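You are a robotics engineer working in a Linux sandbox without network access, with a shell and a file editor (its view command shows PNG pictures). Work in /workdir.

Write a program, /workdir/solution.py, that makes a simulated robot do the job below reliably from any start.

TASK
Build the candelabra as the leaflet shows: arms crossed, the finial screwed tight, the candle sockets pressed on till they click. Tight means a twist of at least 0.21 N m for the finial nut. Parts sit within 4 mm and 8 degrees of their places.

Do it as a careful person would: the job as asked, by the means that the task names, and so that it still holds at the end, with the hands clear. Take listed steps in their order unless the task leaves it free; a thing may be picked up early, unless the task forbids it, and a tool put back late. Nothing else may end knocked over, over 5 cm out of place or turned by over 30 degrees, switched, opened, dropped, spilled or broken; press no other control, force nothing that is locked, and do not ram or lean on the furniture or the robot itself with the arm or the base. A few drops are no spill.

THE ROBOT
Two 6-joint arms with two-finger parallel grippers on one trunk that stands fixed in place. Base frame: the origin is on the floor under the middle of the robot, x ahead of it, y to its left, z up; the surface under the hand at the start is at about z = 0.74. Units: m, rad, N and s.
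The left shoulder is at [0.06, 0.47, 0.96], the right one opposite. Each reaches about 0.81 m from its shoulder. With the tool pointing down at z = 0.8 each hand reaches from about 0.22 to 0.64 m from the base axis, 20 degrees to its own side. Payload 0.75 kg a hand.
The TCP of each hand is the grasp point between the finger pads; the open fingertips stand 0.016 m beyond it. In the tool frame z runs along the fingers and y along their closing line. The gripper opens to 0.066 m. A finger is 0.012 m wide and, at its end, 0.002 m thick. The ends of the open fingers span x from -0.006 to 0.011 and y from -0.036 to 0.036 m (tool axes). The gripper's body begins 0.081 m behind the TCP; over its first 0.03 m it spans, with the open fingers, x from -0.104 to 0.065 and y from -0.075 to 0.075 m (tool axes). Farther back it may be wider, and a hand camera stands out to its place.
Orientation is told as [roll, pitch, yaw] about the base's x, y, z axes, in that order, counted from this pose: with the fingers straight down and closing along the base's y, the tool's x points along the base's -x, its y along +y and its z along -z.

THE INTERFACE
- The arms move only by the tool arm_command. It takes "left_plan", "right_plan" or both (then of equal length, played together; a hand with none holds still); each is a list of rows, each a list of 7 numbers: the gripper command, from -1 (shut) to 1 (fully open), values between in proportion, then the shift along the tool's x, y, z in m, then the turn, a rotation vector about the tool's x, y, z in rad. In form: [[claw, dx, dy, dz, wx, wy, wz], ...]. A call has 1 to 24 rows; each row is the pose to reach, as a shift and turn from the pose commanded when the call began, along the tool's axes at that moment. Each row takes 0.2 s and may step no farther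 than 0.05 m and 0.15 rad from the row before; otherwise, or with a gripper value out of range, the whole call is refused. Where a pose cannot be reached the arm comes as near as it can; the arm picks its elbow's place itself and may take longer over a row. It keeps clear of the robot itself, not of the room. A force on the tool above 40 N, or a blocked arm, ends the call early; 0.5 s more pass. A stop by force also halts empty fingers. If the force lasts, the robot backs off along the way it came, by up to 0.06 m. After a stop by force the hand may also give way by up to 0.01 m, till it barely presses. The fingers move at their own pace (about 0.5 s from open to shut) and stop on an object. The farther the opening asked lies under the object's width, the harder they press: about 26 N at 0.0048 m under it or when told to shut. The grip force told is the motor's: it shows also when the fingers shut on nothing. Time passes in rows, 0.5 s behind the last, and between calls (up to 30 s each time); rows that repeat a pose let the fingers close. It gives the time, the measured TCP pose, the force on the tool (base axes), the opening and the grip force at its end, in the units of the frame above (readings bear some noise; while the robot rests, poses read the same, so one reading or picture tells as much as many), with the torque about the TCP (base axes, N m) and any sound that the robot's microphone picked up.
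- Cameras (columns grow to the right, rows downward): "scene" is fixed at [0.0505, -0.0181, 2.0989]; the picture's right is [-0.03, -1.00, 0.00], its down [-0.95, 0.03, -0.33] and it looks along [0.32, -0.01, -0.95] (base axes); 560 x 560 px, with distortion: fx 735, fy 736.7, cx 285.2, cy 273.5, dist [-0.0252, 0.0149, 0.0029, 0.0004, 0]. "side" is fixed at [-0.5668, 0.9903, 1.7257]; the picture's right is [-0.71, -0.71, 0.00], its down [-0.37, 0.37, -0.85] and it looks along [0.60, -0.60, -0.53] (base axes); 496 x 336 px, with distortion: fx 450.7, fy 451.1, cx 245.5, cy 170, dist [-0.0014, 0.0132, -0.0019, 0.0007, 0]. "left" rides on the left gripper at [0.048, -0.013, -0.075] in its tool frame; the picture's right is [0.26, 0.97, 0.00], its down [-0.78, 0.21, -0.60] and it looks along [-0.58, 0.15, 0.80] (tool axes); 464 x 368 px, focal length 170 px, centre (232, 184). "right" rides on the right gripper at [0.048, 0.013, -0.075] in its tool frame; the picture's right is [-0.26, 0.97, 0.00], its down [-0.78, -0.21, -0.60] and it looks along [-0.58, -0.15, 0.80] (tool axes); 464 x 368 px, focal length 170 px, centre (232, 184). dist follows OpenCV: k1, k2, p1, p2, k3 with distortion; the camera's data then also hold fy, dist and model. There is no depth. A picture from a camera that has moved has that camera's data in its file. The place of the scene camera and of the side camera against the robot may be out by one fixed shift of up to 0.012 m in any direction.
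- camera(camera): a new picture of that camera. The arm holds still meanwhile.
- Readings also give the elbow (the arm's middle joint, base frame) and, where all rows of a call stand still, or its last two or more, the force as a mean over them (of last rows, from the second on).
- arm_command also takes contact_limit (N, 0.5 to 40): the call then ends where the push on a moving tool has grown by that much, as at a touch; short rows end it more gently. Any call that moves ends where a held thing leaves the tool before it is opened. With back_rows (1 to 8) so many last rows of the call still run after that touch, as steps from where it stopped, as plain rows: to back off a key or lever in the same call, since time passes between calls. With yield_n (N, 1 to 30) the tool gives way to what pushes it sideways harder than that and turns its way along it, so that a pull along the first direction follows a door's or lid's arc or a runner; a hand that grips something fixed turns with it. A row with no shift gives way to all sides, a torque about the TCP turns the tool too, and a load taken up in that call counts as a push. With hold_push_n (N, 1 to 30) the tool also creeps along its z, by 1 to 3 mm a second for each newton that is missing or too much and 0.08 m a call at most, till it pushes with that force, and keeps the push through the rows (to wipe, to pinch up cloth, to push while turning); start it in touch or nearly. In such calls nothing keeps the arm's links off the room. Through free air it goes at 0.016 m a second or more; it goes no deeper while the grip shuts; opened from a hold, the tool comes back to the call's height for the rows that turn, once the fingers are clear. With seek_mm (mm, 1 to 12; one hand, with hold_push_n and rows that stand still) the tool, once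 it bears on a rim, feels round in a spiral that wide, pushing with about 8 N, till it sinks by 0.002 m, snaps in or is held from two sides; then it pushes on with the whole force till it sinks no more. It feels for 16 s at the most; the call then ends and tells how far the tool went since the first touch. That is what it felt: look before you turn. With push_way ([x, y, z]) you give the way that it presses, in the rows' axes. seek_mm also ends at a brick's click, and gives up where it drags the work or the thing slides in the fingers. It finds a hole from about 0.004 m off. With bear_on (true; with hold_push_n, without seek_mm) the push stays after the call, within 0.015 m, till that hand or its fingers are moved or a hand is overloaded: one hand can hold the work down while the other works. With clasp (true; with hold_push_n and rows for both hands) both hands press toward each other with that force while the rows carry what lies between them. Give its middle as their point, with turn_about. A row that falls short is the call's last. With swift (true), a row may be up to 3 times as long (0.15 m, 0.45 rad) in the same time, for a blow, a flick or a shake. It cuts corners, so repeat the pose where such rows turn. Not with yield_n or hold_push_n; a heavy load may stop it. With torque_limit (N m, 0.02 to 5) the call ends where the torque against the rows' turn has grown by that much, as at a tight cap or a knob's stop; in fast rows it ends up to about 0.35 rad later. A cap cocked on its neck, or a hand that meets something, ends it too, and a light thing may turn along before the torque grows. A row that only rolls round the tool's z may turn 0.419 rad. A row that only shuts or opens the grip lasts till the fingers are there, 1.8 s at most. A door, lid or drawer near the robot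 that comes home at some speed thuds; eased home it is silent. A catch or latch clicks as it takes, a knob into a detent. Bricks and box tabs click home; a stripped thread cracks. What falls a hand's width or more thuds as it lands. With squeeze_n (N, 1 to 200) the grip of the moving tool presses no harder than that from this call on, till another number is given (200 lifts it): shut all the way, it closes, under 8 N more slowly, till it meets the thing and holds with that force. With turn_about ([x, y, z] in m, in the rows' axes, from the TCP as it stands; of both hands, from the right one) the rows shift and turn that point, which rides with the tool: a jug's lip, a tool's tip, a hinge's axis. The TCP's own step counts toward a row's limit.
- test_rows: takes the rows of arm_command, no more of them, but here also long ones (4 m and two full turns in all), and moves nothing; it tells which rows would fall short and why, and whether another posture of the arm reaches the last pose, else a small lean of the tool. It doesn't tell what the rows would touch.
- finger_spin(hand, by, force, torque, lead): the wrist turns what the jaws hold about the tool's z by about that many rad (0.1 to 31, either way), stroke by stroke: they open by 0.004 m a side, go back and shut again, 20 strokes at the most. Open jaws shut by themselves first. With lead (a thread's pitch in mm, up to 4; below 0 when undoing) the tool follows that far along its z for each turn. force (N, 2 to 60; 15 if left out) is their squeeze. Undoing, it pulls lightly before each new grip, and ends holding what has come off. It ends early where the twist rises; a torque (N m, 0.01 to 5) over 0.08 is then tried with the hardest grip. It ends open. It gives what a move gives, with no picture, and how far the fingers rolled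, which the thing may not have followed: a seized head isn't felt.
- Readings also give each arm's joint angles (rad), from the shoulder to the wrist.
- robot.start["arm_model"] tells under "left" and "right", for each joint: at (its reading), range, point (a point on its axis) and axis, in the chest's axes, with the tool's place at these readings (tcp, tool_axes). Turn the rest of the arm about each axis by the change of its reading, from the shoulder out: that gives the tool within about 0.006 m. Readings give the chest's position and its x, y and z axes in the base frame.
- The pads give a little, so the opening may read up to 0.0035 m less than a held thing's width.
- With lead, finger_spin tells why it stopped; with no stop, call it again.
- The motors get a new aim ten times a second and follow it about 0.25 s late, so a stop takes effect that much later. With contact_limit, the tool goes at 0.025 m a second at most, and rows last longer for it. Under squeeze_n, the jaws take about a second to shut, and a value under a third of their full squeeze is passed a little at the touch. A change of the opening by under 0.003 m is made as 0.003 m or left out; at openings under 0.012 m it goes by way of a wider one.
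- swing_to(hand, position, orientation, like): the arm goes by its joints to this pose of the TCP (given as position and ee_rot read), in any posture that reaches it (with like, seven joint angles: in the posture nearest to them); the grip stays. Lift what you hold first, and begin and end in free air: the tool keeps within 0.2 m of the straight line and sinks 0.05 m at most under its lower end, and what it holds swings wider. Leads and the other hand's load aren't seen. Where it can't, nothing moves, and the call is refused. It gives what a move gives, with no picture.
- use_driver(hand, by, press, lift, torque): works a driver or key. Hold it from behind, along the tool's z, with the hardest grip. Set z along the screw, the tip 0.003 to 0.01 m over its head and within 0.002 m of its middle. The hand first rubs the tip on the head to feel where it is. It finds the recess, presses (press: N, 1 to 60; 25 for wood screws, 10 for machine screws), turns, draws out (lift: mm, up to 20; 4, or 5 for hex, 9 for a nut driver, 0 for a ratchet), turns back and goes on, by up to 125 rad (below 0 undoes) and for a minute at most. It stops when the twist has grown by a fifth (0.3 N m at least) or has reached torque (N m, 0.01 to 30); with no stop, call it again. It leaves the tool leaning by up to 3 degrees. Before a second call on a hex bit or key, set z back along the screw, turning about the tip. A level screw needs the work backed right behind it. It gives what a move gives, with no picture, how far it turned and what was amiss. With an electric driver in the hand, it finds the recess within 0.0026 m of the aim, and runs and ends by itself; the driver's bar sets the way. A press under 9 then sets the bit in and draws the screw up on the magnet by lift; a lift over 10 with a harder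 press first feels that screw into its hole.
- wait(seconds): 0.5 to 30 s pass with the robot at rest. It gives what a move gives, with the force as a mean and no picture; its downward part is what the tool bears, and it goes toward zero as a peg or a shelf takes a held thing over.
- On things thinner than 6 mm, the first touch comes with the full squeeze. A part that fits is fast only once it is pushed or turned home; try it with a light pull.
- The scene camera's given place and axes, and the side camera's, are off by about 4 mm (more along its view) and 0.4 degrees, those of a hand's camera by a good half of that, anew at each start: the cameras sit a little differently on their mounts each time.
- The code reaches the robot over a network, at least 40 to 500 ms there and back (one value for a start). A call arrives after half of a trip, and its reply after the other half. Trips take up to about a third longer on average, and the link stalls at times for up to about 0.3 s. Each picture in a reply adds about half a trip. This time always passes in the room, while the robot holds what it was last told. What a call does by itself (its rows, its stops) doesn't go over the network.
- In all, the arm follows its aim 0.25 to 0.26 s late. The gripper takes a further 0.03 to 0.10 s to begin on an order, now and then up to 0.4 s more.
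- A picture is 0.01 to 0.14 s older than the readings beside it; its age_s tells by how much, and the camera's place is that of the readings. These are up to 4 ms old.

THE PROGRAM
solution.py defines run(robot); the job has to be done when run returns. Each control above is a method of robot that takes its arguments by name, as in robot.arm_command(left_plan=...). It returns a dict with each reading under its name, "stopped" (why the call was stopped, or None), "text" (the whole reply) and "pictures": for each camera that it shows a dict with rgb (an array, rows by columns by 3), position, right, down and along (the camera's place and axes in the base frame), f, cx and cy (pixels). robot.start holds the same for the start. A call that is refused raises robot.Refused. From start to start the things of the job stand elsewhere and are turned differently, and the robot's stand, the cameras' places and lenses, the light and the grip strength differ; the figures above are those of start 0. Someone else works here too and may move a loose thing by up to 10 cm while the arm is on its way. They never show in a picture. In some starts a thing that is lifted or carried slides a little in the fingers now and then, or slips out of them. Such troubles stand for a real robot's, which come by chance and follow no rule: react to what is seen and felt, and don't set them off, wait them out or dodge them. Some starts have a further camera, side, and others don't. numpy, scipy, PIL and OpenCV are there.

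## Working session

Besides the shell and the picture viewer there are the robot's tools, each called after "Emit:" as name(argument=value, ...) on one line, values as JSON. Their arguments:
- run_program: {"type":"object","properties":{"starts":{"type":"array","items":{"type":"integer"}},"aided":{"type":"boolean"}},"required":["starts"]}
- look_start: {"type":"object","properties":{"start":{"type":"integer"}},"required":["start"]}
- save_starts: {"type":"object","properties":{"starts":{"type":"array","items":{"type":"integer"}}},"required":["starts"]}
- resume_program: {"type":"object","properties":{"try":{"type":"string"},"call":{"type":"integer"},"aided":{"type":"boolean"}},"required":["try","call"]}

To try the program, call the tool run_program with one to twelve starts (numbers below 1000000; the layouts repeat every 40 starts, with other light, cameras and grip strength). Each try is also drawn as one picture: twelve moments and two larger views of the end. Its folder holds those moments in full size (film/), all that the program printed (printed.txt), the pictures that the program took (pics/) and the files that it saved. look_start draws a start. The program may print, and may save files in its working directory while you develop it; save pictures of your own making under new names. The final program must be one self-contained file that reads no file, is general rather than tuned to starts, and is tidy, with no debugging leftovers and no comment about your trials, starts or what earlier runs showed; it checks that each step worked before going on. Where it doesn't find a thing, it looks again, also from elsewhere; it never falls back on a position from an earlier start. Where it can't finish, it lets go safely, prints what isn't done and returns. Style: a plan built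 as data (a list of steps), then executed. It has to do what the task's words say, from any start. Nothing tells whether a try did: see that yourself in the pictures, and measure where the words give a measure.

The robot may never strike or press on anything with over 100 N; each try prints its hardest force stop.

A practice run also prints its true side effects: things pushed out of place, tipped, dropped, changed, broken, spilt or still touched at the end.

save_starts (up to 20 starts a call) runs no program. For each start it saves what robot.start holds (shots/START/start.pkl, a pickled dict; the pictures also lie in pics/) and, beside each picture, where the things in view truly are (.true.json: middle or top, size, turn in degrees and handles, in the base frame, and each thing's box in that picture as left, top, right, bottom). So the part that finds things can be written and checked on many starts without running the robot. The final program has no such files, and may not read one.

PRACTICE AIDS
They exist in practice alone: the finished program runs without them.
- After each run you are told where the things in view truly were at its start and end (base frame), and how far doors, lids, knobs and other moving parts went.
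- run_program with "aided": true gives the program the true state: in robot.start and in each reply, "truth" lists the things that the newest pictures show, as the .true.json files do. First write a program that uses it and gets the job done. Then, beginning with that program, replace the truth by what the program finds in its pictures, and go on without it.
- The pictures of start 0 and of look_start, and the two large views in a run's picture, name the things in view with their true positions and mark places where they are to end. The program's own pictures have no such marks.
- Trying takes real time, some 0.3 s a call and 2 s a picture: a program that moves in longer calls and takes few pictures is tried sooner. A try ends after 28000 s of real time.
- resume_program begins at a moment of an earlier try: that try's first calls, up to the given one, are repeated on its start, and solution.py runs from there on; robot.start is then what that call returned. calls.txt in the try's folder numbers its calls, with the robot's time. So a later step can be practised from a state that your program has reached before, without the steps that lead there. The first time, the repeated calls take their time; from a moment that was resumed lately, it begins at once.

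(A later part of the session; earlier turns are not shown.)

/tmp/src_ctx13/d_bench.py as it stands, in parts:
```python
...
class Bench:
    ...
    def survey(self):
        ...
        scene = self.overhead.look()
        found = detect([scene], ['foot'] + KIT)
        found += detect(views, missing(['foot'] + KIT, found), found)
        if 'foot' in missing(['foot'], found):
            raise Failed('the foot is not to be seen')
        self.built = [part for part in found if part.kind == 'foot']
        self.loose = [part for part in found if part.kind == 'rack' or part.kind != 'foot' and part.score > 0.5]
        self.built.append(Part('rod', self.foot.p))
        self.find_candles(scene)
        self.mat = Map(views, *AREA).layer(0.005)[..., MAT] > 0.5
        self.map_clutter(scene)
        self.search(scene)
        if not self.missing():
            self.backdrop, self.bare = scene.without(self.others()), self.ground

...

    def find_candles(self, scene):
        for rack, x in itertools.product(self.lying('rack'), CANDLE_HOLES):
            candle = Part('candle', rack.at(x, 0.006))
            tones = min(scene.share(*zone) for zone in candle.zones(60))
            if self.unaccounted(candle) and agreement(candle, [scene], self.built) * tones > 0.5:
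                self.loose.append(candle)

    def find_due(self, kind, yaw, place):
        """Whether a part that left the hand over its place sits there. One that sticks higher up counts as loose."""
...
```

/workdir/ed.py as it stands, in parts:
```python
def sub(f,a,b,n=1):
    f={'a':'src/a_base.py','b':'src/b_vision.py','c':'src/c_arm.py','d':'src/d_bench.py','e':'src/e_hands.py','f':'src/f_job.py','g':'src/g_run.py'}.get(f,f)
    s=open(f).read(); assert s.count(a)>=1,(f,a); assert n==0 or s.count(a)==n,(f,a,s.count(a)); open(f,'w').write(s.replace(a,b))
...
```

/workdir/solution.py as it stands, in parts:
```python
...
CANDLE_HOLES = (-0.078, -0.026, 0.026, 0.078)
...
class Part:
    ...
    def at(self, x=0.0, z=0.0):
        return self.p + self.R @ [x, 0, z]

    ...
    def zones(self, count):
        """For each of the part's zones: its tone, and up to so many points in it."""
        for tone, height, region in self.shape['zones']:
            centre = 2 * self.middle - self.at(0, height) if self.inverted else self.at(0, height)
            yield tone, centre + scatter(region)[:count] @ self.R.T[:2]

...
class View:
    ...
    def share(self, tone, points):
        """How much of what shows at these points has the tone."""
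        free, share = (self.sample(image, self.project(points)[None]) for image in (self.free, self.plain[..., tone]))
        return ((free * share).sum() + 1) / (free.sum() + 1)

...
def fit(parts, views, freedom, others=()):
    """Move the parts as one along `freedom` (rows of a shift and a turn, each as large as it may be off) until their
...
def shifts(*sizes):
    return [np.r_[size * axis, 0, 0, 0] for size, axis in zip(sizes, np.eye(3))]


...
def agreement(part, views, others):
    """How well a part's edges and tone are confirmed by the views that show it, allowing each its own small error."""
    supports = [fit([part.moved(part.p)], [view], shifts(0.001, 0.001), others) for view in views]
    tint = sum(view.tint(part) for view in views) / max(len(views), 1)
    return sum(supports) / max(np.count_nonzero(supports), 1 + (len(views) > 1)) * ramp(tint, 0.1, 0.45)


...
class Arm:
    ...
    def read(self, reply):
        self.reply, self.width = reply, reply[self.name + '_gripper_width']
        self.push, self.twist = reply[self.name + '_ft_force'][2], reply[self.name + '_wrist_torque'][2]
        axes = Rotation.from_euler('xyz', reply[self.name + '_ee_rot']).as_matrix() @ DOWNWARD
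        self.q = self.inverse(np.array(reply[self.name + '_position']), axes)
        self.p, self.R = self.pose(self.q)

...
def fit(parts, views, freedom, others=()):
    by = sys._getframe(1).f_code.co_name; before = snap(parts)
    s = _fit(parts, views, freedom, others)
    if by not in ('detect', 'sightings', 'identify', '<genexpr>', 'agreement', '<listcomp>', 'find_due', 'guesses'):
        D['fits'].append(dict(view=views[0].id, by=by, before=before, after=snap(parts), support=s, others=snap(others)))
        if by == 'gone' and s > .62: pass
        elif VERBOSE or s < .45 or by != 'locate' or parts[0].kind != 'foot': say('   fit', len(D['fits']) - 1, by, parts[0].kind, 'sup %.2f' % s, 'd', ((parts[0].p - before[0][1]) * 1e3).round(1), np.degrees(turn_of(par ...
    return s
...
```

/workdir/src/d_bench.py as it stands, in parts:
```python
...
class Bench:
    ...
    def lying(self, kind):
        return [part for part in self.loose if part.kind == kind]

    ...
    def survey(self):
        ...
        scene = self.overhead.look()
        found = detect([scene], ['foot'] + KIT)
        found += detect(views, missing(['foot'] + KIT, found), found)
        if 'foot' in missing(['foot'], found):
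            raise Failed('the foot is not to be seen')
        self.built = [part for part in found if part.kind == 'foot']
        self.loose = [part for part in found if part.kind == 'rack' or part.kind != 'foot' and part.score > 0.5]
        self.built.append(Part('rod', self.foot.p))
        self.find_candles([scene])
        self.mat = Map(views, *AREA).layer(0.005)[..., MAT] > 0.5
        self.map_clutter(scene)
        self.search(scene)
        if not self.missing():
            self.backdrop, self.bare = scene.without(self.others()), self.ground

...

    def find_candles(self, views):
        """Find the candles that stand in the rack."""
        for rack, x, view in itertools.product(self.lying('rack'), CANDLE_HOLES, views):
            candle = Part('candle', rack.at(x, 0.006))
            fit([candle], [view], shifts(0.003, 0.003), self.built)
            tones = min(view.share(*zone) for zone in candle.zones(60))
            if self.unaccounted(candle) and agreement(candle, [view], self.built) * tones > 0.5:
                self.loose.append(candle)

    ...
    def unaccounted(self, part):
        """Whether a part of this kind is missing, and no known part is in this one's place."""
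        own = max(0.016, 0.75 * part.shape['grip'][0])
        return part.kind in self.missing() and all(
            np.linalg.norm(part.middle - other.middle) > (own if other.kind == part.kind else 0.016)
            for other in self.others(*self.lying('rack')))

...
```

```bash
cd /workdir && python3 - <<'E'
from ed import *
sub('d','''    def find_candles(self, views):
        """Find the candles that stand in the rack."""
        for rack, x, view in itertools.product(self.lying('rack'), CANDLE_HOLES, views):
            candle = Part('candle', rack.at(x, 0.006))
            fit([candle], [view], shifts(0.003, 0.003), self.built)
            tones = min(view.share(*zone) for zone in candle.zones(60))
            if self.unaccounted(candle) and agreement(candle, [view], self.built) * tones > 0.5:
''','''    def find_candles(self, scene):
        """Find the candles that stand in the rack."""
        for rack, x in itertools.product(self.lying('rack'), CANDLE_HOLES):
            candle = Part('candle', rack.at(x, 0.006))
            fit([candle], [scene], shifts(0.003, 0.003), self.built)
            tones = min(scene.share(*zone) for zone in candle.zones(60))
            if self.unaccounted(candle) and agreement(candle, [scene], self.built) * tones > 0.46:
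''')
import re
s=open('src/d_bench.py').read().replace('self.find_candles([scene])','self.find_candles(scene)')
open('src/d_bench.py','w').write(s)
E
grep -n find_candles src/*.py; ./mk.py dev && python3 -c "import ast;ast.parse(open('solution.py').read())" && cat src/e_hands.py
```

```text
src/d_bench.py:227:        self.find_candles(scene)
src/d_bench.py:246:        self.find_candles(scene)
src/d_bench.py:277:    def find_candles(self, scene):


# ---------------------------------------------------------------- taking, carrying and setting down

def standing(kind):
    """The axes with which a part of this kind may be stood on the table."""
    return [rz(angle) for angle in HEADINGS[:18:2]] if kind == 'arm' else [np.eye(3)]


def halfway(kind):
    """The axes with which a fallen part may be let go: on its side, or so that it rights itself."""
    return [tipped(kind, angle, KINDS[kind].get('rights', np.pi / 2)) for angle in HEADINGS[::3]]


def confirm(bench, view, part):
    """Find a loose part in a hand's picture near the place where it is thought to be, and lying as it is thought to."""
    others = bench.others(part)
    support = fit([part], [view], sliding(part, 0.005), others)
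    if support < 0.68:
        rival, seen = identify([view], part, others)
        otherwise = rival > support + 0.12 and abs(seen.R[:, 2] - part.R[:, 2]).max() > 0.3
        least_support, least_tint = (0.45, 0.75) if part.R[2, 2] > 0.99 else (0.33, 0.15)
        if otherwise or support < least_support or view.tint(part) < least_tint:
            bench.loose.remove(part)
            raise Failed(f'the {part.kind} is not where it was')


def gauge(arm, view):
    """Measure how the part lies in the fingers. Where it does not show as expected, it may have slid, and one that is
    tapped on the pins may have swung."""
    (x, y, z), held, rated = arm.R.T, arm.holding(), []
    pads = arm.R @ (pinch(arm.held)[1] - arm.held.p)
    swings = (0.3, -0.3, 0.6, -0.6, 0.9, -0.9, 1.3, -1.3) if held.kind in ('ring', 'socket') else ()
    for scale, swing in ((1, 0), (3, 0), *itertools.product([3], swings)):
        twist = turn(swing * y)
        part = held.moved(held.p + pads - twist @ pads, twist @ held.R)
        freedom = [np.r_[0.003 * scale * x, 0, 0, 0], np.r_[0.0007 * y, 0, 0, 0], np.r_[0.0015 * scale * z, 0, 0, 0],
                   turning(y, 0.03 * scale ** 1.5, twist @ pads)] + [turning(UP, 0.02)] * (part.kind == 'arm')
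        rated.append((fit([part], [view], freedom) - 0.04 * (scale - 1) - 0.08 * bool(swing), part))
        if rated[0][0] > 0.7:
            break
    support, part = max(rated, key=lambda entry: entry[0])
    if support < 0.35:
        raise Failed(f'the {part.kind} does not lie in the fingers as it should')
    arm.held = arm.relative(part)
    if np.linalg.norm(turn_of(part.R @ held.R.T)) > SWUNG:
        raise Failed(f'the {part.kind} has swung in the fingers')


def descend(arm, p, R):
    """Come down to a tool pose in short steps, or until something bears the hand."""
    for place in np.linspace(arm.p, p + 0.012 * UP, 5)[1:]:
        arm.line(place, R)
        if arm.push > 1.5 * TOUCH:
            return
    arm.settle(place, R, 0.0015)
    arm.line(p, R, 0.006)


def close_on(arm, part):
    arm.grip(0)
    if not -0.005 < arm.width - pinch(arm.relative(part))[0] < 0.004:
        raise Failed(f'the fingers did not close on the {part.kind}')


def pick_up(bench, move):
    arm, part = move.arm, move.part
    arm.opening, part.R = opening_for(move.held), move.axes
    p, R = tool_pose(part, move.held)
    bench.travel(arm, arm.joints(over(p), R, 0.05))
    confirm(bench, arm.look(), part)
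    p, R = tool_pose(part, move.held)
    descend(arm, p, R)
    arm.settle(p, R, 0.0012)
    if arm.push > TOUCH:
        arm.line(arm.p + 0.0015 * UP)
    close_on(arm, part)
    arm.held = arm.relative(part)
    arm.held.p[1] -= pinch(arm.held)[1][1]
    bench.loose.remove(part)
    arm.line(over(arm.p), R, 0.015)
    gauge(arm, arm.look())


def let_go(arm, rise):
    """Open the fingers a little and draw them off, upward unless one lies under the part; gives the part as left."""
    part, arm.held = arm.holding(), None
    arm.grip(min(arm.width + 0.011, WIDEST))
    arm.line(arm.p + rise * (UP if abs(arm.R[2, 1]) < 0.3 else -arm.R[:, 2]), step=0.02)
    return part


def put_down(bench, arm, goal):
    p, R = tool_pose(goal, arm.held)
    bench.travel(arm, arm.joints(p + LOOK * UP, R, 0.1))
    with contextlib.suppress(Failed):
        gauge(arm, arm.look())
    p, R = tool_pose(goal, arm.held)
    if np.linalg.norm(turn_of(R @ arm.R.T)) > 1.5 * SWUNG:
        return put_back(bench, arm)
    descend(arm, p, R)
    left = let_go(arm, LOOK)
    if goal.upright:
        bench.loose.append(goal.moved(np.r_[left.p[:2], goal.p[2]]))
        confirm(bench, arm.look(), bench.loose[-1])
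    else:
        arm.line(arm.p + LOOK * UP)
        bench.scan()


def put_back(bench, arm):
    """Put the held part down on the nearest free place."""
    part, columns = arm.holding(), bench.columns()
    axes = standing(part.kind) if part.upright else [rz(angle) @ part.R for angle in HEADINGS[::3]]
    spots = bench.spots(part, axes, arm, np.vstack([columns, bench.reserved]), 24)
    goals = [like for spot in spots for like in likenesses(spot)]
    _, best = bench.best_pose(arm, [tool_pose(goal, arm.held) for goal in goals], arm.width + 0.011, columns, LOOK)
    if best is None:
        raise Failed(f'there is no place to put the {part.kind} down')
    put_down(bench, arm, goals[best])


def best_spot(bench, part, axes, onward, reserved=()):
    """The best Move to a free place, counting what `onward` says it will cost to go on from there."""
    columns = bench.columns(part)
    best = Move(np.inf, part)
    spots = [bench.spots(part, axes, arm, np.vstack([columns, bench.reserved, *reserved]), 40) for arm in bench.arms]
    if apart(part.p, bench.arms[0].shoulder) > apart(part.p, bench.arms[1].shoulder):
        spots.reverse()
    for tried, spot in enumerate(filter(None, itertools.chain(*itertools.zip_longest(*spots)))):
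        if best.cost < (8 if tried > 16 else 1 if part.upright else 3):
            break
        move = bench.plan(part, likenesses(spot), LOOK, columns)
        if move.cost < best.cost:
            best = min(best, move._replace(cost=move.cost + onward(spot)), key=lambda option: option.cost)
    return best


def set_aside(bench, part, onward=None, reserved=()):
    """The best Move that stands a part on a free place from where it can go on; else one that turns it part way."""
    def later(spot):
        return bench.plan(spot, [], 0, np.vstack([bench.columns(part, *bench.built), bench.reserved[:1]])).cost

    def rising(spot):
        stood = likenesses(resting(part.kind, spot.middle, np.eye(3)))
        return 0 if 'rights' in part.shape else bench.plan(spot, stood, LOOK, bench.columns(part)).cost + 2

    move = best_spot(bench, part, standing(part.kind), onward or later, reserved)
    if move.cost > 8 and not part.upright:
        return min(move, best_spot(bench, part, halfway(part.kind), rising, reserved), key=lambda move: move.cost)
    return move


def neighbours(bench, part):
    """The movable parts round this one, those first that are likeliest to be in a hand's way."""
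    return sorted((other for other in bench.loose if other is not part and other.kind != 'rack'),
                  key=lambda other: min(apart(column, part.middle) - column[2] - column[4] / 2
                                        for column in cylinders(other)))


def make_room(bench, part):
    """The Move that takes away a neighbour which keeps the hands from this part."""
    for count in (1, 2, 3, 4):
        cost, group = min(((bench.plan(part, [], 0, bench.columns(part, *group)).cost, group)
                           for group in itertools.combinations(neighbours(bench, part)[:4], count)),
                          key=lambda option: option[0], default=(np.inf, ()))
        if cost < bench.plan(part, [], 0, bench.columns(part)).cost - 0.5:
            return min((set_aside(bench, neighbour, None, cylinders(part) + [0, 0, 0.12, 0, 0]) for neighbour in group),
                       key=lambda move: move.cost)
    return Move(np.inf, part)


def seize(bench, arm, part, opening):
    """Count a part as held if the fingers have closed on something."""
    if not EMPTY < arm.width < opening - 0.003:
        raise Failed(f'the fingers did not close on the {part.kind}')
    arm.held = arm.relative(part)
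    bench.loose.remove(part)


def pull_clear(bench, part):
    """Pinch a part wherever the fingers get round it, and lay it on a free place; tells whether there was a way."""
    for opening in OPENINGS:
        poses = list(rough_grips(part, (0, 0.3, 0.6, 0.8), opening))
        arm, index = bench.best_hand(poses, opening, bench.columns(part), LOOK)
        if index is not None:
            break
    else:
        return False
    (p, R), before, arm.opening = poses[index], part.middle, opening
    bench.travel(arm, arm.joints(over(p), R, 0.05))
    confirm(bench, arm.look(), part)
    descend(arm, p + part.middle - before, R)
    arm.grip(0)
    seize(bench, arm, part, opening)
    arm.line(over(arm.p), R, 0.015)
    put_back(bench, arm)
    return True


def way_out(bench, arm, part, p, R, opening):
    """The level way back from a tool pose under the candelabra, as (cost, the place where there is free air above)."""
    true, columns = cylinders(*bench.others(part)), bench.columns(part)
    held, gap = part.moved(R.T @ (part.p - p), R.T @ part.R), 0.02
    for place in p - np.outer(np.arange(0, 0.17, 0.012), level(bearing(R[:, 2]))):
        q, above = arm.joints(place, R), arm.joints(place + LOOK * UP, R)
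        if q is None or (gap := min(gap, bench.clearance(arm, q, opening, true, held))) < 0.003:
            break
        if above is not None and all(bench.clearance(arm, end, opening, columns, held) > 0.014 for end in (q, above)):
            return strain(q) + 3 * (1 - gap / 0.02) ** 2 + arm.balked(above), place
    return np.inf, p


def draw_out(bench, part):
    """Reach in under the candelabra's arms for a part, and lay it on a free place; tells whether there was a way."""
    options = [(*way_out(bench, arm, part, p, R, opening), arm, p, R, opening) for opening in OPENINGS[1:]
               for p, R in rough_grips(part, (0.85, 0.7, -0.55), opening - 0.004) for arm in bench.arms]
    cost, start, arm, p, R, opening = min(options, key=lambda option: option[0], default=[np.inf] * 6)
    if cost == np.inf:
        return False
    arm.opening = opening
    bench.travel(arm, arm.joints(start + LOOK * UP, R))
    descend(arm, start + 0.003 * UP, R)
    with contextlib.suppress(Failed):
        arm.line(p + 0.002 * UP, R, 0.01)
        arm.settle(p, R, 0.0015)
        arm.grip(0)
        seize(bench, arm, part, opening)
        arm.line(start + 0.006 * UP, R, 0.01)
    arm.line(start + 0.006 * UP, R)
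    arm.line(start + LOOK * UP, R, 0.015)
    if not arm.held or arm.width < EMPTY:
        raise Failed(f'the {part.kind} did not come out from under the arms')
    put_back(bench, arm)
    return True


def carry(bench, move):
    """Make a Move on the table, or else something that will make it possible; tells whether there was a way."""
    way = move if move.arm else make_room(bench, move.part)
    if way.arm:
        pick_up(bench, way)
        put_down(bench, way.arm, way.goal)
        return True
    close = [other for other in neighbours(bench, move.part)[:2] if room_for(other, cylinders(move.part)) < 0.04]
    return any(pull(bench, part) for part in (move.part, *close) for pull in (pull_clear, draw_out))


def take(bench, kind, goals, rise):
    """Get a part of this kind into the hand that can bring it to one of the goals, as (arm, goal). On the way a part
    may have to be stood up, brought nearer or freed of a neighbour."""
    for _ in range(8):
        if not bench.lying(kind):
            raise Failed(f'no {kind} is to be seen')
        direct = sorted((bench.plan(part, goals, rise, bench.columns(part)) if part.upright else Move(np.inf, part)
                         for part in bench.lying(kind)), key=lambda move: (move.cost, not move.part.upright))
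        detour = best = direct[0]
        for part in (move.part for move in direct if best.cost > (8 if kind == 'candle' else 4)):
            detour = set_aside(bench, part, lambda spot: bench.plan(spot, goals, rise, bench.columns(part)).cost)
            if detour.arm:
                break
        if best.arm and best.cost <= detour.cost:
            pick_up(bench, best)
            return best.arm, best.goal
        if not carry(bench, detour):
            break
    raise Failed(f'the {kind} cannot be brought to its place')
```

Emit:
run_program(starts=[170,173,44,174,175,176,177,178,179,180], aided=true)

```text
start 170: the program ran to its end; ended at 1835 s after 1058 calls; force stops 0; side effects: none; picture: runs/072_start170/film.png
truly, at the start (base frame, m): candelabra foot middle [0.447, 0.018, 0.824], turned -157.0 degrees; faceted bead middle [0.39, 0.268, 0.754], turned 48.0 degrees; gem spacer middle [0.224, 0.207, 0.746], turned 138.0 degrees; faceted bead middle [0.288, 0.063, 0.754], turned 179.0 degrees; candelabra arm middle [0.339, 0.153, 0.763], turned -1.0 degrees; faceted bead middle [0.223, 0.064, 0.754], turned -62.0 degrees; candelabra arm middle [0.521, 0.239, 0.763], turned -83.0 degrees; drip ring middle [0.213, -0.076, 0.747], turned 113.0 degrees; taper candle middle [0.446, -0.171, 0.8], turned -89.0 degrees; drip ring middle [0.267, -0.245, 0.747], turned -139.0 degrees; taper candle middle [0.447, -0.223, 0.8], turned -89.0 degrees; drip ring middle [0.368, -0.412, 0.747], turned -105.0 degrees; taper candle middle [0.448, -0.275, 0.8], turned -89.0 degrees; drip ring middle [0.358, -0.247, 0.747], turned -159.0 degrees; taper candle middle [0.449, -0.327, 0.8], turned -89.0 degrees; finial nut middle [0.316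, 0.379, 0.755], turned 154.0 degrees
truly, at the end (base frame, m): candelabra foot middle [0.354, 0.032, 0.824], turned -166.0 degrees; faceted bead middle [0.354, 0.032, 0.788], turned 119.0 degrees; gem spacer middle [0.353, 0.032, 0.808], turned -98.0 degrees; faceted bead middle [0.354, 0.033, 0.829], turned -90.0 degrees; candelabra arm middle [0.354, 0.032, 0.908], turned 14.0 degrees; faceted bead middle [0.353, 0.032, 0.871], turned 167.0 degrees; candelabra arm middle [0.353, 0.032, 0.866], turned -76.0 degrees; drip ring middle [0.262, 0.009, 0.924], turned 165.0 degrees; taper candle middle [0.262, 0.009, 0.991], turned 82.0 degrees; drip ring middle [0.331, 0.124, 0.882], turned 82.0 degrees; taper candle middle [0.376, -0.06, 0.949], turned -69.0 degrees; drip ring middle [0.446, 0.056, 0.924], turned 162.0 degrees; taper candle middle [0.446, 0.055, 0.991], turned 171.0 degrees; drip ring middle [0.376, -0.06, 0.882], turned -44.0 degrees; taper candle middle [0.33, 0.124, 0.949], turned -169.0 degrees; finial nut middle [0.354, 0.032, 0.921], turned -165.0 degrees
[79 149s] Could not bring the foot within reach of both hands: the pink bead is not where it was.
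[424 726s]   ! arm_command ['heard: thud', 'stopped in row 7 (left hand): the held thing left the tool; the commanded pose is now the measured one']
[424 726s] Could not start the finial on its thread: stopped in row 7 (left hand): the held thing left the tool; the commanded pose is now the measure
[599 1053s] The finial is tightened to 0.41 N m.
[901 1583s] Could not put on socket 4: the socket has swung in the fingers.
[1058 1834s] The candelabra is built.
[1055 1825s] == step 27 take the hands away real 901
end real 903

start 173: the program ran to its end; ended at 3361 s after 1412 calls; force stops 0; side effects: none; picture: runs/072_start173/film.png
truly, at the start (base frame, m): candelabra foot middle [0.487, -0.018, 0.824], turned -1.0 degrees; faceted bead middle [0.574, 0.099, 0.754], turned -19.0 degrees; gem spacer middle [0.315, 0.423, 0.746], turned -13.0 degrees; faceted bead middle [0.625, 0.347, 0.754], turned -45.0 degrees; candelabra arm middle [0.325, 0.031, 0.763], turned -105.0 degrees; faceted bead middle [0.307, 0.197, 0.754], turned 146.0 degrees; candelabra arm middle [0.494, 0.232, 0.763], turned -5.0 degrees; drip ring middle [0.309, -0.132, 0.747], turned -85.0 degrees; taper candle middle [0.621, -0.194, 0.8], turned -90.0 degrees; drip ring middle [0.349, -0.226, 0.747], turned -101.0 degrees; taper candle middle [0.621, -0.246, 0.8], turned -90.0 degrees; drip ring middle [0.421, -0.143, 0.747], turned -105.0 degrees; taper candle middle [0.621, -0.298, 0.8], turned -90.0 degrees; drip ring middle [0.335, -0.35, 0.747], turned 52.0 degrees; taper candle middle [0.621, -0.35, 0.8], turned -90.0 degrees; finial nut middle [0.514, 0.313, 0.755], turned -57.0 degrees
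truly, at the end (base frame, m): candelabra foot middle [0.314, 0.031, 0.824], turned 35.0 degrees; faceted bead middle [0.314, 0.031, 0.871], turned -40.0 degrees; gem spacer middle [0.314, 0.031, 0.808], turned 78.0 degrees; faceted bead middle [0.314, 0.031, 0.829], turned -98.0 degrees; candelabra arm middle [0.314, 0.031, 0.908], turned 33.0 degrees; faceted bead middle [0.314, 0.03, 0.788], turned 67.0 degrees; candelabra arm middle [0.314, 0.031, 0.866], turned -54.0 degrees; drip ring middle [0.37, -0.046, 0.882], turned -75.0 degrees; taper candle middle [0.621, -0.194, 0.8], turned -90.0 degrees; drip ring middle [0.393, 0.084, 0.924], turned 47.0 degrees; taper candle middle [0.621, -0.246, 0.8], turned -90.0 degrees; drip ring middle [0.258, 0.107, 0.882], turned 155.0 degrees; taper candle middle [0.621, -0.298, 0.8], turned -90.0 degrees; drip ring middle [0.235, -0.022, 0.924], turned -37.0 degrees; taper candle middle [0.621, -0.35, 0.8], turned -90.0 degrees; finial nut middle [0.314, 0.031, 0.921], turned 33.0 degrees
[580 1200s] The finial is tightened to 0.42 N m.
[873 1733s] Could not put in candle 1: the candle is not where it was.
[1061 2286s] Could not put in candle 1: the candle is not where it was.
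[1235 2797s] Could not put in candle 1: the candle is not where it was.
[1403 3284s] Could not put in candle 1: the candle cannot be brought to its place.
[1411 3330s] Could not put in candle 1: the candle cannot be brought to its place.
[1412 3330s] Could not put in candle 1: the candle cannot be brought to its place.
[1412 3330s] == step 23 put in candle 1 real 1978
end real 2124

start 44: the program ran to its end; ended at 1484 s after 836 calls; force stops 0; side effects: none; picture: runs/072_start44/film.png
truly, at the start (base frame, m): candelabra foot middle [0.283, -0.046, 0.824], turned 148.0 degrees; faceted bead middle [0.479, 0.354, 0.754], turned -112.0 degrees; gem spacer middle [0.414, 0.12, 0.746], turned 135.0 degrees; faceted bead middle [0.298, 0.282, 0.754], turned 45.0 degrees; candelabra arm middle [0.294, 0.212, 0.763], turned 173.0 degrees; faceted bead middle [0.403, 0.362, 0.754], turned 107.0 degrees; candelabra arm middle [0.466, 0.279, 0.763], turned -176.0 degrees; drip ring middle [0.352, -0.22, 0.747], turned 56.0 degrees; taper candle middle [0.448, -0.089, 0.8], turned -94.0 degrees; drip ring middle [0.243, 0.102, 0.747], turned -95.0 degrees; taper candle middle [0.445, -0.14, 0.8], turned -94.0 degrees; drip ring middle [0.536, -0.111, 0.747], turned 87.0 degrees; taper candle middle [0.441, -0.192, 0.8], turned -94.0 degrees; drip ring middle [0.241, -0.406, 0.747], turned -111.0 degrees; taper candle middle [0.437, -0.244, 0.8], turned -94.0 degrees; finial nut middle [0.565, 0.427, 0.755], turned 50.0 degrees
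truly, at the end (base frame, m): candelabra foot middle [0.292, 0.004, 0.824], turned 157.0 degrees; faceted bead middle [0.293, 0.004, 0.788], turned -32.0 degrees; gem spacer middle [0.293, 0.005, 0.808], turned 132.0 degrees; faceted bead middle [0.292, 0.005, 0.829], turned 135.0 degrees; candelabra arm middle [0.292, 0.004, 0.866], turned 67.0 degrees; faceted bead middle [0.292, 0.005, 0.871], turned 176.0 degrees; candelabra arm middle [0.292, 0.005, 0.908], turned 157.0 degrees; drip ring middle [0.379, -0.033, 0.924], turned 126.0 degrees; taper candle middle [0.255, -0.083, 0.949], turned -135.0 degrees; drip ring middle [0.329, 0.092, 0.882], turned 145.0 degrees; taper candle middle [0.204, 0.041, 0.991], turned -74.0 degrees; drip ring middle [0.204, 0.041, 0.924], turned 7.0 degrees; taper candle middle [0.379, -0.032, 0.991], turned -115.0 degrees; drip ring middle [0.254, -0.083, 0.882], turned 101.0 degrees; taper candle middle [0.329, 0.091, 0.949], turned -164.0 degrees; finial nut middle [0.292, 0.004, 0.921], turned 54.0 degrees
[461 817s] The finial is tightened to 0.41 N m.
[836 1484s] The candelabra is built.
[833 1475s] == step 27 take the hands away real 747
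end real 749

start 174: the program ran to its end; ended at 1281 s after 828 calls; force stops 0; side effects: none; picture: runs/072_start174/film.png
truly, at the start (base frame, m): candelabra foot middle [0.344, 0.125, 0.824], turned 72.0 degrees; faceted bead middle [0.46, 0.303, 0.754], turned -26.0 degrees; gem spacer middle [0.256, 0.409, 0.746], turned -60.0 degrees; faceted bead middle [0.389, 0.34, 0.754], turned 9.0 degrees; candelabra arm middle [0.632, 0.303, 0.763], turned -127.0 degrees; faceted bead middle [0.327, 0.35, 0.754], turned -82.0 degrees; candelabra arm middle [0.51, 0.064, 0.763], turned 66.0 degrees; drip ring middle [0.468, -0.362, 0.747], turned 173.0 degrees; taper candle middle [0.451, -0.116, 0.8], turned -76.0 degrees; drip ring middle [0.289, -0.054, 0.747], turned -77.0 degrees; taper candle middle [0.463, -0.166, 0.8], turned -76.0 degrees; drip ring middle [0.59, -0.204, 0.747], turned -81.0 degrees; taper candle middle [0.475, -0.217, 0.8], turned -76.0 degrees; drip ring middle [0.364, -0.214, 0.747], turned -56.0 degrees; taper candle middle [0.488, -0.267, 0.8], turned -76.0 degrees; finial nut middle [0.496, 0.43, 0.755], turned 18.0 degrees
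truly, at the end (base frame, m): candelabra foot middle [0.324, 0.035, 0.824], turned 41.0 degrees; faceted bead middle [0.324, 0.036, 0.788], turned -28.0 degrees; gem spacer middle [0.324, 0.036, 0.808], turned -100.0 degrees; faceted bead middle [0.323, 0.036, 0.829], turned 89.0 degrees; candelabra arm middle [0.324, 0.035, 0.866], turned 135.0 degrees; faceted bead middle [0.323, 0.036, 0.871], turned 17.0 degrees; candelabra arm middle [0.324, 0.036, 0.908], turned 41.0 degrees; drip ring middle [0.391, -0.032, 0.882], turned 153.0 degrees; taper candle middle [0.252, -0.027, 0.991], turned 13.0 degrees; drip ring middle [0.395, 0.098, 0.924], turned 46.0 degrees; taper candle middle [0.39, -0.033, 0.949], turned -96.0 degrees; drip ring middle [0.253, -0.027, 0.924], turned -88.0 degrees; taper candle middle [0.256, 0.103, 0.949], turned -157.0 degrees; drip ring middle [0.257, 0.103, 0.882], turned 116.0 degrees; taper candle middle [0.395, 0.098, 0.991], turned -156.0 degrees; finial nut middle [0.324, 0.035, 0.921], turned 44.0 degrees
[436 676s] The finial is tightened to 0.42 N m.
[519 805s] Could not put on drip ring 4: the ring is not where it was.
[828 1280s] The candelabra is built.
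[825 1270s] == step 27 take the hands away real 679
end real 681

start 175: the program ran to its end; ended at 1447 s after 880 calls; force stops 0; side effects: none; picture: runs/072_start175/film.png
truly, at the start (base frame, m): candelabra foot middle [0.425, -0.047, 0.824], turned -97.0 degrees; faceted bead middle [0.563, -0.001, 0.754], turned -71.0 degrees; gem spacer middle [0.524, 0.325, 0.746], turned 156.0 degrees; faceted bead middle [0.52, 0.235, 0.754], turned 176.0 degrees; candelabra arm middle [0.504, 0.101, 0.763], turned -168.0 degrees; faceted bead middle [0.404, 0.285, 0.754], turned -7.0 degrees; candelabra arm middle [0.346, 0.175, 0.763], turned 1.0 degrees; drip ring middle [0.296, -0.184, 0.747], turned 8.0 degrees; taper candle middle [0.489, -0.215, 0.8], turned -106.0 degrees; drip ring middle [0.263, -0.063, 0.747], turned -36.0 degrees; taper candle middle [0.474, -0.265, 0.8], turned -106.0 degrees; drip ring middle [0.586, -0.173, 0.747], turned 63.0 degrees; taper candle middle [0.46, -0.315, 0.8], turned -106.0 degrees; drip ring middle [0.592, -0.429, 0.747], turned 122.0 degrees; taper candle middle [0.445, -0.365, 0.8], turned -106.0 degrees; finial nut middle [0.341, 0.076, 0.755], turned 22.0 degrees
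truly, at the end (base frame, m): candelabra foot middle [0.338, 0.01, 0.824], turned -69.0 degrees; faceted bead middle [0.338, 0.01, 0.871], turned -79.0 degrees; gem spacer middle [0.339, 0.01, 0.808], turned -165.0 degrees; faceted bead middle [0.338, 0.01, 0.829], turned -84.0 degrees; candelabra arm middle [0.338, 0.01, 0.908], turned 111.0 degrees; faceted bead middle [0.339, 0.009, 0.788], turned -166.0 degrees; candelabra arm middle [0.338, 0.01, 0.866], turned 21.0 degrees; drip ring middle [0.427, 0.043, 0.882], turned -73.0 degrees; taper candle middle [0.305, 0.098, 0.991], turned 32.0 degrees; drip ring middle [0.371, -0.079, 0.924], turned 161.0 degrees; taper candle middle [0.372, -0.079, 0.991], turned 38.0 degrees; drip ring middle [0.249, -0.025, 0.882], turned 64.0 degrees; taper candle middle [0.249, -0.024, 0.949], turned -168.0 degrees; drip ring middle [0.304, 0.099, 0.924], turned -96.0 degrees; taper candle middle [0.427, 0.043, 0.949], turned 175.0 degrees; finial nut middle [0.338, 0.01, 0.921], turned 13.0 degrees
[471 787s] The finial is tightened to 0.41 N m.
[880 1446s] The candelabra is built.
[877 1436s] == step 27 take the hands away real 760
end real 762

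start 176: the program ran to its end; ended at 1617 s after 879 calls; force stops 0; side effects: none; picture: runs/072_start176/film.png
truly, at the start (base frame, m): candelabra foot middle [0.553, -0.009, 0.824], turned 177.0 degrees; faceted bead middle [0.351, 0.338, 0.754], turned -88.0 degrees; gem spacer middle [0.536, 0.122, 0.746], turned 22.0 degrees; faceted bead middle [0.437, 0.396, 0.754], turned 110.0 degrees; candelabra arm middle [0.375, 0.148, 0.763], turned 8.0 degrees; faceted bead middle [0.545, 0.267, 0.754], turned 154.0 degrees; candelabra arm middle [0.379, 0.235, 0.763], turned 4.0 degrees; drip ring middle [0.413, -0.398, 0.747], turned 69.0 degrees; taper candle middle [0.606, -0.135, 0.8], turned -82.0 degrees; drip ring middle [0.396, -0.103, 0.747], turned -14.0 degrees; taper candle middle [0.613, -0.187, 0.8], turned -82.0 degrees; drip ring middle [0.535, -0.412, 0.747], turned -102.0 degrees; taper candle middle [0.621, -0.238, 0.8], turned -82.0 degrees; drip ring middle [0.464, -0.197, 0.747], turned -106.0 degrees; taper candle middle [0.628, -0.29, 0.8], turned -82.0 degrees; finial nut middle [0.595, 0.198, 0.755], turned -84.0 degrees
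truly, at the end (base frame, m): candelabra foot middle [0.284, 0.027, 0.824], turned -137.0 degrees; faceted bead middle [0.284, 0.027, 0.871], turned 23.0 degrees; gem spacer middle [0.284, 0.028, 0.808], turned 37.0 degrees; faceted bead middle [0.284, 0.027, 0.829], turned 170.0 degrees; candelabra arm middle [0.283, 0.027, 0.908], turned -138.0 degrees; faceted bead middle [0.284, 0.027, 0.788], turned 16.0 degrees; candelabra arm middle [0.283, 0.027, 0.866], turned -47.0 degrees; drip ring middle [0.354, 0.091, 0.924], turned -1.0 degrees; taper candle middle [0.213, -0.037, 0.991], turned -32.0 degrees; drip ring middle [0.213, -0.037, 0.924], turned 37.0 degrees; taper candle middle [0.348, -0.043, 0.949], turned -82.0 degrees; drip ring middle [0.219, 0.097, 0.882], turned 149.0 degrees; taper candle middle [0.219, 0.096, 0.949], turned -51.0 degrees; drip ring middle [0.348, -0.043, 0.882], turned -6.0 degrees; taper candle middle [0.354, 0.09, 0.991], turned -70.0 degrees; finial nut middle [0.284, 0.027, 0.921], turned 29.0 degrees
[65 148s]   ! arm_command ["right hand out of reach, approached as far as the arm can: row 19 (row 19: the arm would meet the robot's body; short by 0
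[218 415s] Could not thread the second arm across the first: the arm does not lie in the fingers as it should.
[232 435s] Could not thread the second arm across the first: the arm is not where it was.
[458 861s] The finial is tightened to 0.43 N m.
[879 1617s] The candelabra is built.
[876 1606s] == step 27 take the hands away real 792
end real 795

start 177: the program ran to its end; ended at 1535 s after 853 calls; force stops 0; side effects: none; picture: runs/072_start177/film.png
truly, at the start (base frame, m): candelabra foot middle [0.461, 0.034, 0.824], turned 101.0 degrees; faceted bead middle [0.459, 0.373, 0.754], turned 117.0 degrees; gem spacer middle [0.321, 0.096, 0.746], turned 78.0 degrees; faceted bead middle [0.476, 0.16, 0.754], turned 17.0 degrees; candelabra arm middle [0.318, 0.157, 0.763], turned 0.0 degrees; faceted bead middle [0.252, 0.349, 0.754], turned -122.0 degrees; candelabra arm middle [0.339, 0.219, 0.763], turned 0.0 degrees; drip ring middle [0.391, -0.334, 0.747], turned 22.0 degrees; taper candle middle [0.522, -0.172, 0.8], turned -102.0 degrees; drip ring middle [0.461, -0.094, 0.747], turned -84.0 degrees; taper candle middle [0.511, -0.223, 0.8], turned -102.0 degrees; drip ring middle [0.216, -0.101, 0.747], turned 165.0 degrees; taper candle middle [0.5, -0.274, 0.8], turned -102.0 degrees; drip ring middle [0.309, -0.202, 0.747], turned 31.0 degrees; taper candle middle [0.49, -0.324, 0.8], turned -102.0 degrees; finial nut middle [0.334, 0.351, 0.755], turned 152.0 degrees
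truly, at the end (base frame, m): candelabra foot middle [0.329, 0.024, 0.824], turned 133.0 degrees; faceted bead middle [0.33, 0.025, 0.788], turned -37.0 degrees; gem spacer middle [0.329, 0.025, 0.808], turned -133.0 degrees; faceted bead middle [0.329, 0.025, 0.829], turned 177.0 degrees; candelabra arm middle [0.329, 0.025, 0.866], turned 42.0 degrees; faceted bead middle [0.329, 0.025, 0.871], turned -72.0 degrees; candelabra arm middle [0.329, 0.025, 0.908], turned -48.0 degrees; drip ring middle [0.393, -0.046, 0.924], turned -148.0 degrees; taper candle middle [0.265, 0.095, 0.991], turned 18.0 degrees; drip ring middle [0.266, 0.095, 0.924], turned 86.0 degrees; taper candle middle [0.393, -0.046, 0.991], turned 39.0 degrees; drip ring middle [0.259, -0.04, 0.882], turned 95.0 degrees; taper candle middle [0.259, -0.04, 0.949], turned -162.0 degrees; drip ring middle [0.4, 0.089, 0.882], turned -20.0 degrees; taper candle middle [0.399, 0.089, 0.949], turned -173.0 degrees; finial nut middle [0.329, 0.024, 0.921], turned 48.0 degrees
[484 857s] The finial is tightened to 0.40 N m.
[853 1534s] The candelabra is built.
[850 1524s] == step 27 take the hands away real 766
end real 769

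start 178: the program ran to its end; ended at 1428 s after 834 calls; force stops 0; side effects: none; picture: runs/072_start178/film.png
truly, at the start (base frame, m): candelabra foot middle [0.376, 0.004, 0.824], turned -93.0 degrees; faceted bead middle [0.502, 0.071, 0.754], turned 15.0 degrees; gem spacer middle [0.364, 0.388, 0.746], turned 148.0 degrees; faceted bead middle [0.211, 0.26, 0.754], turned -63.0 degrees; candelabra arm middle [0.418, 0.158, 0.763], turned -168.0 degrees; faceted bead middle [0.452, 0.378, 0.754], turned -31.0 degrees; candelabra arm middle [0.375, 0.279, 0.763], turned 17.0 degrees; drip ring middle [0.501, -0.083, 0.747], turned -95.0 degrees; taper candle middle [0.47, -0.172, 0.8], turned -87.0 degrees; drip ring middle [0.262, -0.314, 0.747], turned 175.0 degrees; taper candle middle [0.473, -0.224, 0.8], turned -87.0 degrees; drip ring middle [0.228, -0.068, 0.747], turned 85.0 degrees; taper candle middle [0.476, -0.276, 0.8], turned -87.0 degrees; drip ring middle [0.416, -0.45, 0.747], turned 95.0 degrees; taper candle middle [0.479, -0.327, 0.8], turned -87.0 degrees; finial nut middle [0.3, 0.369, 0.755], turned -125.0 degrees
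truly, at the end (base frame, m): candelabra foot middle [0.336, 0.029, 0.824], turned -100.0 degrees; faceted bead middle [0.335, 0.028, 0.871], turned -6.0 degrees; gem spacer middle [0.335, 0.029, 0.808], turned -122.0 degrees; faceted bead middle [0.336, 0.029, 0.829], turned 66.0 degrees; candelabra arm middle [0.336, 0.029, 0.866], turned 78.0 degrees; faceted bead middle [0.337, 0.029, 0.788], turned 108.0 degrees; candelabra arm middle [0.336, 0.029, 0.908], turned -12.0 degrees; drip ring middle [0.316, -0.063, 0.882], turned -75.0 degrees; taper candle middle [0.243, 0.048, 0.991], turned 73.0 degrees; drip ring middle [0.356, 0.121, 0.882], turned 45.0 degrees; taper candle middle [0.316, -0.064, 0.949], turned -88.0 degrees; drip ring middle [0.243, 0.049, 0.924], turned -56.0 degrees; taper candle middle [0.429, 0.009, 0.991], turned 172.0 degrees; drip ring middle [0.429, 0.009, 0.924], turned -155.0 degrees; taper candle middle [0.356, 0.121, 0.949], turned -176.0 degrees; finial nut middle [0.336, 0.029, 0.921], turned 36.0 degrees
[448 761s] The finial is tightened to 0.39 N m.
[483 824s] Could not put on drip ring 2: the ring is not where it was.
[834 1428s] The candelabra is built.
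[831 1417s] == step 27 take the hands away real 722
end real 725

start 179: the program ran to its end; ended at 1350 s after 775 calls; force stops 0; side effects: none; picture: runs/072_start179/film.png
truly, at the start (base frame, m): candelabra foot middle [0.307, 0.002, 0.824], turned 63.0 degrees; faceted bead middle [0.382, 0.363, 0.754], turned -17.0 degrees; gem spacer middle [0.406, 0.42, 0.746], turned -169.0 degrees; faceted bead middle [0.312, 0.38, 0.754], turned 40.0 degrees; candelabra arm middle [0.577, 0.08, 0.763], turned -93.0 degrees; faceted bead middle [0.225, 0.266, 0.754], turned 104.0 degrees; candelabra arm middle [0.302, 0.188, 0.763], turned 174.0 degrees; drip ring middle [0.46, 0.019, 0.747], turned 95.0 degrees; taper candle middle [0.451, -0.09, 0.8], turned -91.0 degrees; drip ring middle [0.223, -0.307, 0.747], turned 90.0 degrees; taper candle middle [0.45, -0.142, 0.8], turned -91.0 degrees; drip ring middle [0.313, -0.257, 0.747], turned 48.0 degrees; taper candle middle [0.449, -0.194, 0.8], turned -91.0 degrees; drip ring middle [0.268, -0.166, 0.747], turned -23.0 degrees; taper candle middle [0.448, -0.246, 0.8], turned -91.0 degrees; finial nut middle [0.324, 0.267, 0.755], turned 4.0 degrees
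truly, at the end (base frame, m): candelabra foot middle [0.3, 0.008, 0.824], turned 58.0 degrees; faceted bead middle [0.3, 0.008, 0.788], turned 38.0 degrees; gem spacer middle [0.3, 0.008, 0.808], turned 160.0 degrees; faceted bead middle [0.3, 0.008, 0.829], turned -130.0 degrees; candelabra arm middle [0.301, 0.008, 0.908], turned -124.0 degrees; faceted bead middle [0.3, 0.008, 0.871], turned -127.0 degrees; candelabra arm middle [0.3, 0.008, 0.866], turned 148.0 degrees; drip ring middle [0.353, 0.087, 0.924], turned 96.0 degrees; taper candle middle [0.248, -0.071, 0.991], turned 119.0 degrees; drip ring middle [0.248, -0.071, 0.924], turned -50.0 degrees; taper candle middle [0.22, 0.058, 0.949], turned 68.0 degrees; drip ring middle [0.22, 0.059, 0.882], turned 158.0 degrees; taper candle middle [0.38, -0.043, 0.949], turned -81.0 degrees; drip ring middle [0.38, -0.044, 0.882], turned 176.0 degrees; taper candle middle [0.353, 0.087, 0.991], turned -172.0 degrees; finial nut middle [0.3, 0.008, 0.921], turned 145.0 degrees
[406 720s] The finial is tightened to 0.38 N m.
[775 1350s] The candelabra is built.
[772 1340s] == step 27 take the hands away real 703
end real 705

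start 180: the program ran to its end; ended at 1576 s after 877 calls; force stops 0; side effects: none; picture: runs/072_start180/film.png
truly, at the start (base frame, m): candelabra foot middle [0.429, 0.133, 0.824], turned -85.0 degrees; faceted bead middle [0.312, 0.472, 0.754], turned -60.0 degrees; gem spacer middle [0.387, 0.479, 0.746], turned -8.0 degrees; faceted bead middle [0.285, 0.092, 0.754], turned -114.0 degrees; candelabra arm middle [0.442, 0.245, 0.763], turned 176.0 degrees; faceted bead middle [0.497, 0.37, 0.754], turned 32.0 degrees; candelabra arm middle [0.376, 0.302, 0.763], turned 0.0 degrees; drip ring middle [0.263, -0.118, 0.747], turned -152.0 degrees; taper candle middle [0.562, -0.051, 0.8], turned -120.0 degrees; drip ring middle [0.35, -0.243, 0.747], turned 102.0 degrees; taper candle middle [0.536, -0.096, 0.8], turned -120.0 degrees; drip ring middle [0.368, -0.034, 0.747], turned 116.0 degrees; taper candle middle [0.51, -0.141, 0.8], turned -120.0 degrees; drip ring middle [0.557, 0.047, 0.747], turned 172.0 degrees; taper candle middle [0.484, -0.186, 0.8], turned -120.0 degrees; finial nut middle [0.41, 0.403, 0.755], turned -120.0 degrees
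truly, at the end (base frame, m): candelabra foot middle [0.341, 0.025, 0.824], turned -84.0 degrees; faceted bead middle [0.341, 0.026, 0.871], turned 129.0 degrees; gem spacer middle [0.342, 0.025, 0.808], turned 172.0 degrees; faceted bead middle [0.341, 0.025, 0.829], turned 12.0 degrees; candelabra arm middle [0.341, 0.025, 0.866], turned -174.0 degrees; faceted bead middle [0.341, 0.025, 0.788], turned 11.0 degrees; candelabra arm middle [0.341, 0.025, 0.908], turned -84.0 degrees; drip ring middle [0.247, 0.015, 0.882], turned 39.0 degrees; taper candle middle [0.35, -0.07, 0.991], turned -110.0 degrees; drip ring middle [0.332, 0.12, 0.924], turned 3.0 degrees; taper candle middle [0.246, 0.014, 0.949], turned -90.0 degrees; drip ring middle [0.435, 0.036, 0.882], turned 116.0 degrees; taper candle middle [0.435, 0.035, 0.949], turned -169.0 degrees; drip ring middle [0.35, -0.07, 0.924], turned -177.0 degrees; taper candle middle [0.332, 0.12, 0.991], turned -170.0 degrees; finial nut middle [0.341, 0.025, 0.921], turned 177.0 degrees
[453 806s] The finial is tightened to 0.39 N m.
[619 1120s] Could not put on socket 2: the socket is not where it was.
[877 1576s] The candelabra is built.
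[874 1566s] == step 27 take the hands away real 781
end real 784
```

```bash
cd /workdir && cat show.py st.py && awk -F'[][ ]' '$2>=860 && $2<=900' runs/072_start173/printed_full.txt | cut -c1-260 | head -70
```

```text
# show.py RUN calls a b | fits i j k ... | views i j k
exec(open('/workdir/off.py').read())
def load(run):
    d=sorted(glob.glob(f'/workdir/runs/{run}*'),key=len)[0] if '/' not in run else run
    return pickle.load(open(d+'/log.pkl','rb'))
ARMS={n:Arm(Fake(0),n) for n in('left','right')}
def mkview(D,i):
    v=D['views'][i]
    if v['h']=='scene':
        return None
    w=View(dict(f=v['f'],cx=232.,cy=184.,position=v['c'],right=v['R'][:,0],down=v['R'][:,1],along=v['R'][:,2],rgb=v['rgb']))
    a=ARMS[v['h']];a.error=v['error'];p,R=a.pose(v['q']);w.p,w.tR=p,R;w.eye=a;w.q=v['q']
    w.hide_fingers([p+finger_points(v['width'],side,(0.016,-0.06))@R.T for side in(-1,1)]);return w
def fitpic(D,i,size=110,scale=3,which='after',dots=True):
    f=D['fits'][i];v=mkview(D,f['view']);parts=[Part(*p) for p in f[which]];others=[Part(*p) for p in f['others']]
    pts=edges(parts,v,others)[0];u=v.project(pts) if len(pts) else v.project(parts[0].p)[None]
    im=cv2.resize(np.uint8(255*np.clip(D['views'][f['view']]['rgb'][...,::-1]/255,0,1)**.7),None,fx=scale,fy=scale,interpolation=cv2.INTER_CUBIC)
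    if dots:
      for a in u: cv2.circle(im,tuple(np.int32(((a+.5)*scale-.5)*8)),5,(0,0,255),-1,cv2.LINE_AA,3)
    c=(u.min(0)+u.max(0))/2;lo=np.clip(c-size/2,0,[464-size,368-size]).astype(int)*scale
    return im[lo[1]:lo[1]+size*scale,lo[0]:lo[0]+size*scale]
if __name__=='__main__':
    D=load(sys.argv[1]);a=sys.argv[3:]
    if sys.argv[2]=='calls':
        err={v['h']:v['error'] for v in D['views']}
        for c in D['calls']:
            if int(a[0])<=c['n']<=int(a[1]):
                A=ARMS[c['h']];A.error=err.get(c['h'],A.error);p,R=A.pose(c['q'])
                print(c['n'],c['h'][0],c['by'][:6],p,'hd %.1f'%np.degrees(bearing(R[:,1])-np.pi/2),'lag',((c['q']-c['aim'])*1e3).round().astype(int),'F',c['F'],'M',c['M'],'w',c['w'],c['gf'])
    if sys.argv[2].startswith('fits'):
        size=int(sys.argv[2][4:] or 110);sc=max(1,390//size)
        mosaic([fitpic(D,int(i),size,sc) for i in a],min(len(a),1600//(size*sc)),labels=a)
    if sys.argv[2]=='views':
        mosaic([np.uint8(255*(D['views'][int(i)]['rgb'][...,::-1]/255)**.8) for i in a],3,labels=a)
    if sys.argv[2]=='multi':   # show.py - multi[size] run:fit ...
        pass
# offline: bench=bench_at(run, step)
exec(open('/workdir/show.py').read().split("if __name__")[0])
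def bench_at(run,step):
    D=load(run);S=D['states'][step];b=Bench(Fake(0))
    for a,(e,m,aim,rest,o,h,lag) in zip(b.arms,S['arms']):
        a.error,a.mount,a.aim,a.opening,a.held=e,m,a.rest if rest else aim,o,h and Part(*h);a.q=a.aim+a.lag.mean(axis=0);a.p,a.R=a.pose(a.q)
    b.overhead.error=S['overhead'][0]
    b.loose=[Part(*p) for p in S['loose']];b.built=[Part(*p) for p in S['built']];b.__dict__.update(S['rest'])
    b.clutter=[(np.float32(f),t) for f,t in S['maps'][0]];b.ground=np.float32(S['maps'][1])
    b.mat=np.unpackbits(S['mat'])[:b.ground.size].reshape(b.ground.shape)>0
    return b
def plot(b,name='v/m.png',extra=()):
    sc=3;im=np.zeros((*b.ground.shape,3),np.uint8);im[b.ground>0]=(90,140,90);im[b.clutter[0][0]<=0]=(0,140,200);im[b.clutter[1][0]<=0]=(0,0,200)
    im=cv2.resize(im[::-1,::-1],None,fx=2,fy=2,interpolation=cv2.INTER_NEAREST);H,W=im.shape[:2]
    for p in b.loose+b.built+list(extra):
        for x,y,r,_,_ in cylinders(p): cv2.circle(im,(int(W-(y-AREA[0][1])*1000),int(H-(x-AREA[0][0])*1000)),int(r*1000),(255,255,255),1)
        if p in b.loose: cv2.putText(im,p.kind[:4],(int(W-(p.p[1]-AREA[0][1])*1000)+14,int(H-(p.p[0]-AREA[0][0])*1000)),0,.45,(0,255,255),1)
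    cv2.imwrite(name,im)
def views_of(D,b,ids):
    out=[]
    for i in ids:
        v=D['views'][i]
        if v['h']=='scene':
            w=View(dict(v['pic'],rgb=v['rgb']));e=b.overhead.error;w.c,w.R=w.c+e[:3],turn(e[3:])@w.R
        else:
            a=b.arms[v['h']=='right'];w=View(dict(v['pic'],rgb=v['rgb']));w.c,w.R=a.camera(v['q']);p,R=a.pose(v['q'])
            w.hide_fingers([p+finger_points(v['width'],side,(0.016,-0.06))@R.T for side in(-1,1)])
        w.id=i;out.append(w)
    return out
[861 1708s]    fit 269 fit_about pin sup 0.89 d [ 0.3 -0.   0. ] [0. 0. 0.]
[861 1708s]    fit 270 check socket sup 0.92 d [0.1 0.  0.6] [0. 0. 0.]
[864 1714s]    sink from [ 0.2368 -0.0246  0.9645] to [ 0.2367 -0.0242  0.9586] want 0.9571 F [-1.3, -2.8, 1.8]
[868 1719s]   ! arm_command ['heard: snap']
[870 1722s] == step 23 put in candle 1 real 869
[870 1722s]   pick candle [ 0.354  -0.5575] right cost 0.74 lean 0.70 -> [0.3967 0.0783 0.9421]
[873 1733s]    fit 271 confirm candle sup 0.38 d [-6.7  2.3  0. ] [0. 0. 0.]
[873 1733s]    fit 272 identify candle 1 views sup 0.00 [ 0.3407 -0.5593  0.7845] tilt 0 yaw 0
[873 1733s] Could not put in candle 1: the candle is not where it was.
[880 1743s]    fit 273 find_foot foot sup 0.74 d [-1.3  0.2  0. ] [0.  0.  0.1]
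[880 1743s]    fit 275 find_candles candle sup 0.43 d [0.6 0.5 0. ] [0. 0. 0.]
[880 1743s]    fit 276 find_candles candle sup 0.43 d [3.  2.4 0. ] [0. 0. 0.]
[880 1743s]    fit 277 find_candles candle sup 0.32 d [3.9 2.9 0. ] [0. 0. 0.]
[880 1743s]    fit 278 find_candles candle sup 0.44 d [-0.7 -0.5  0. ] [0. 0. 0.]
[883 1756s]    fit 279 identify candle 1 views sup 0.35 [ 0.7256 -0.1331  0.7499] tilt 90 yaw -64
[885 1760s]    fit 280 identify candle 1 views sup 0.33 [ 0.7146 -0.1427  0.7499] tilt 90 yaw -91
[887 1764s]    fit 281 identify candle 1 views sup 0.42 [ 0.7137 -0.1215  0.7499] tilt 90 yaw 89
[893 1783s]    fit 282 identify candle 1 views sup 0.30 [0.7076 0.0929 0.7499] tilt 90 yaw -58
[893 1783s]    fit 283 identify candle 1 views sup 0.27 [0.6951 0.107  0.7499] tilt 90 yaw -55
[893 1783s]    fit 284 identify candle 1 views sup 0.33 [0.6978 0.0893 0.7499] tilt 90 yaw -40
```

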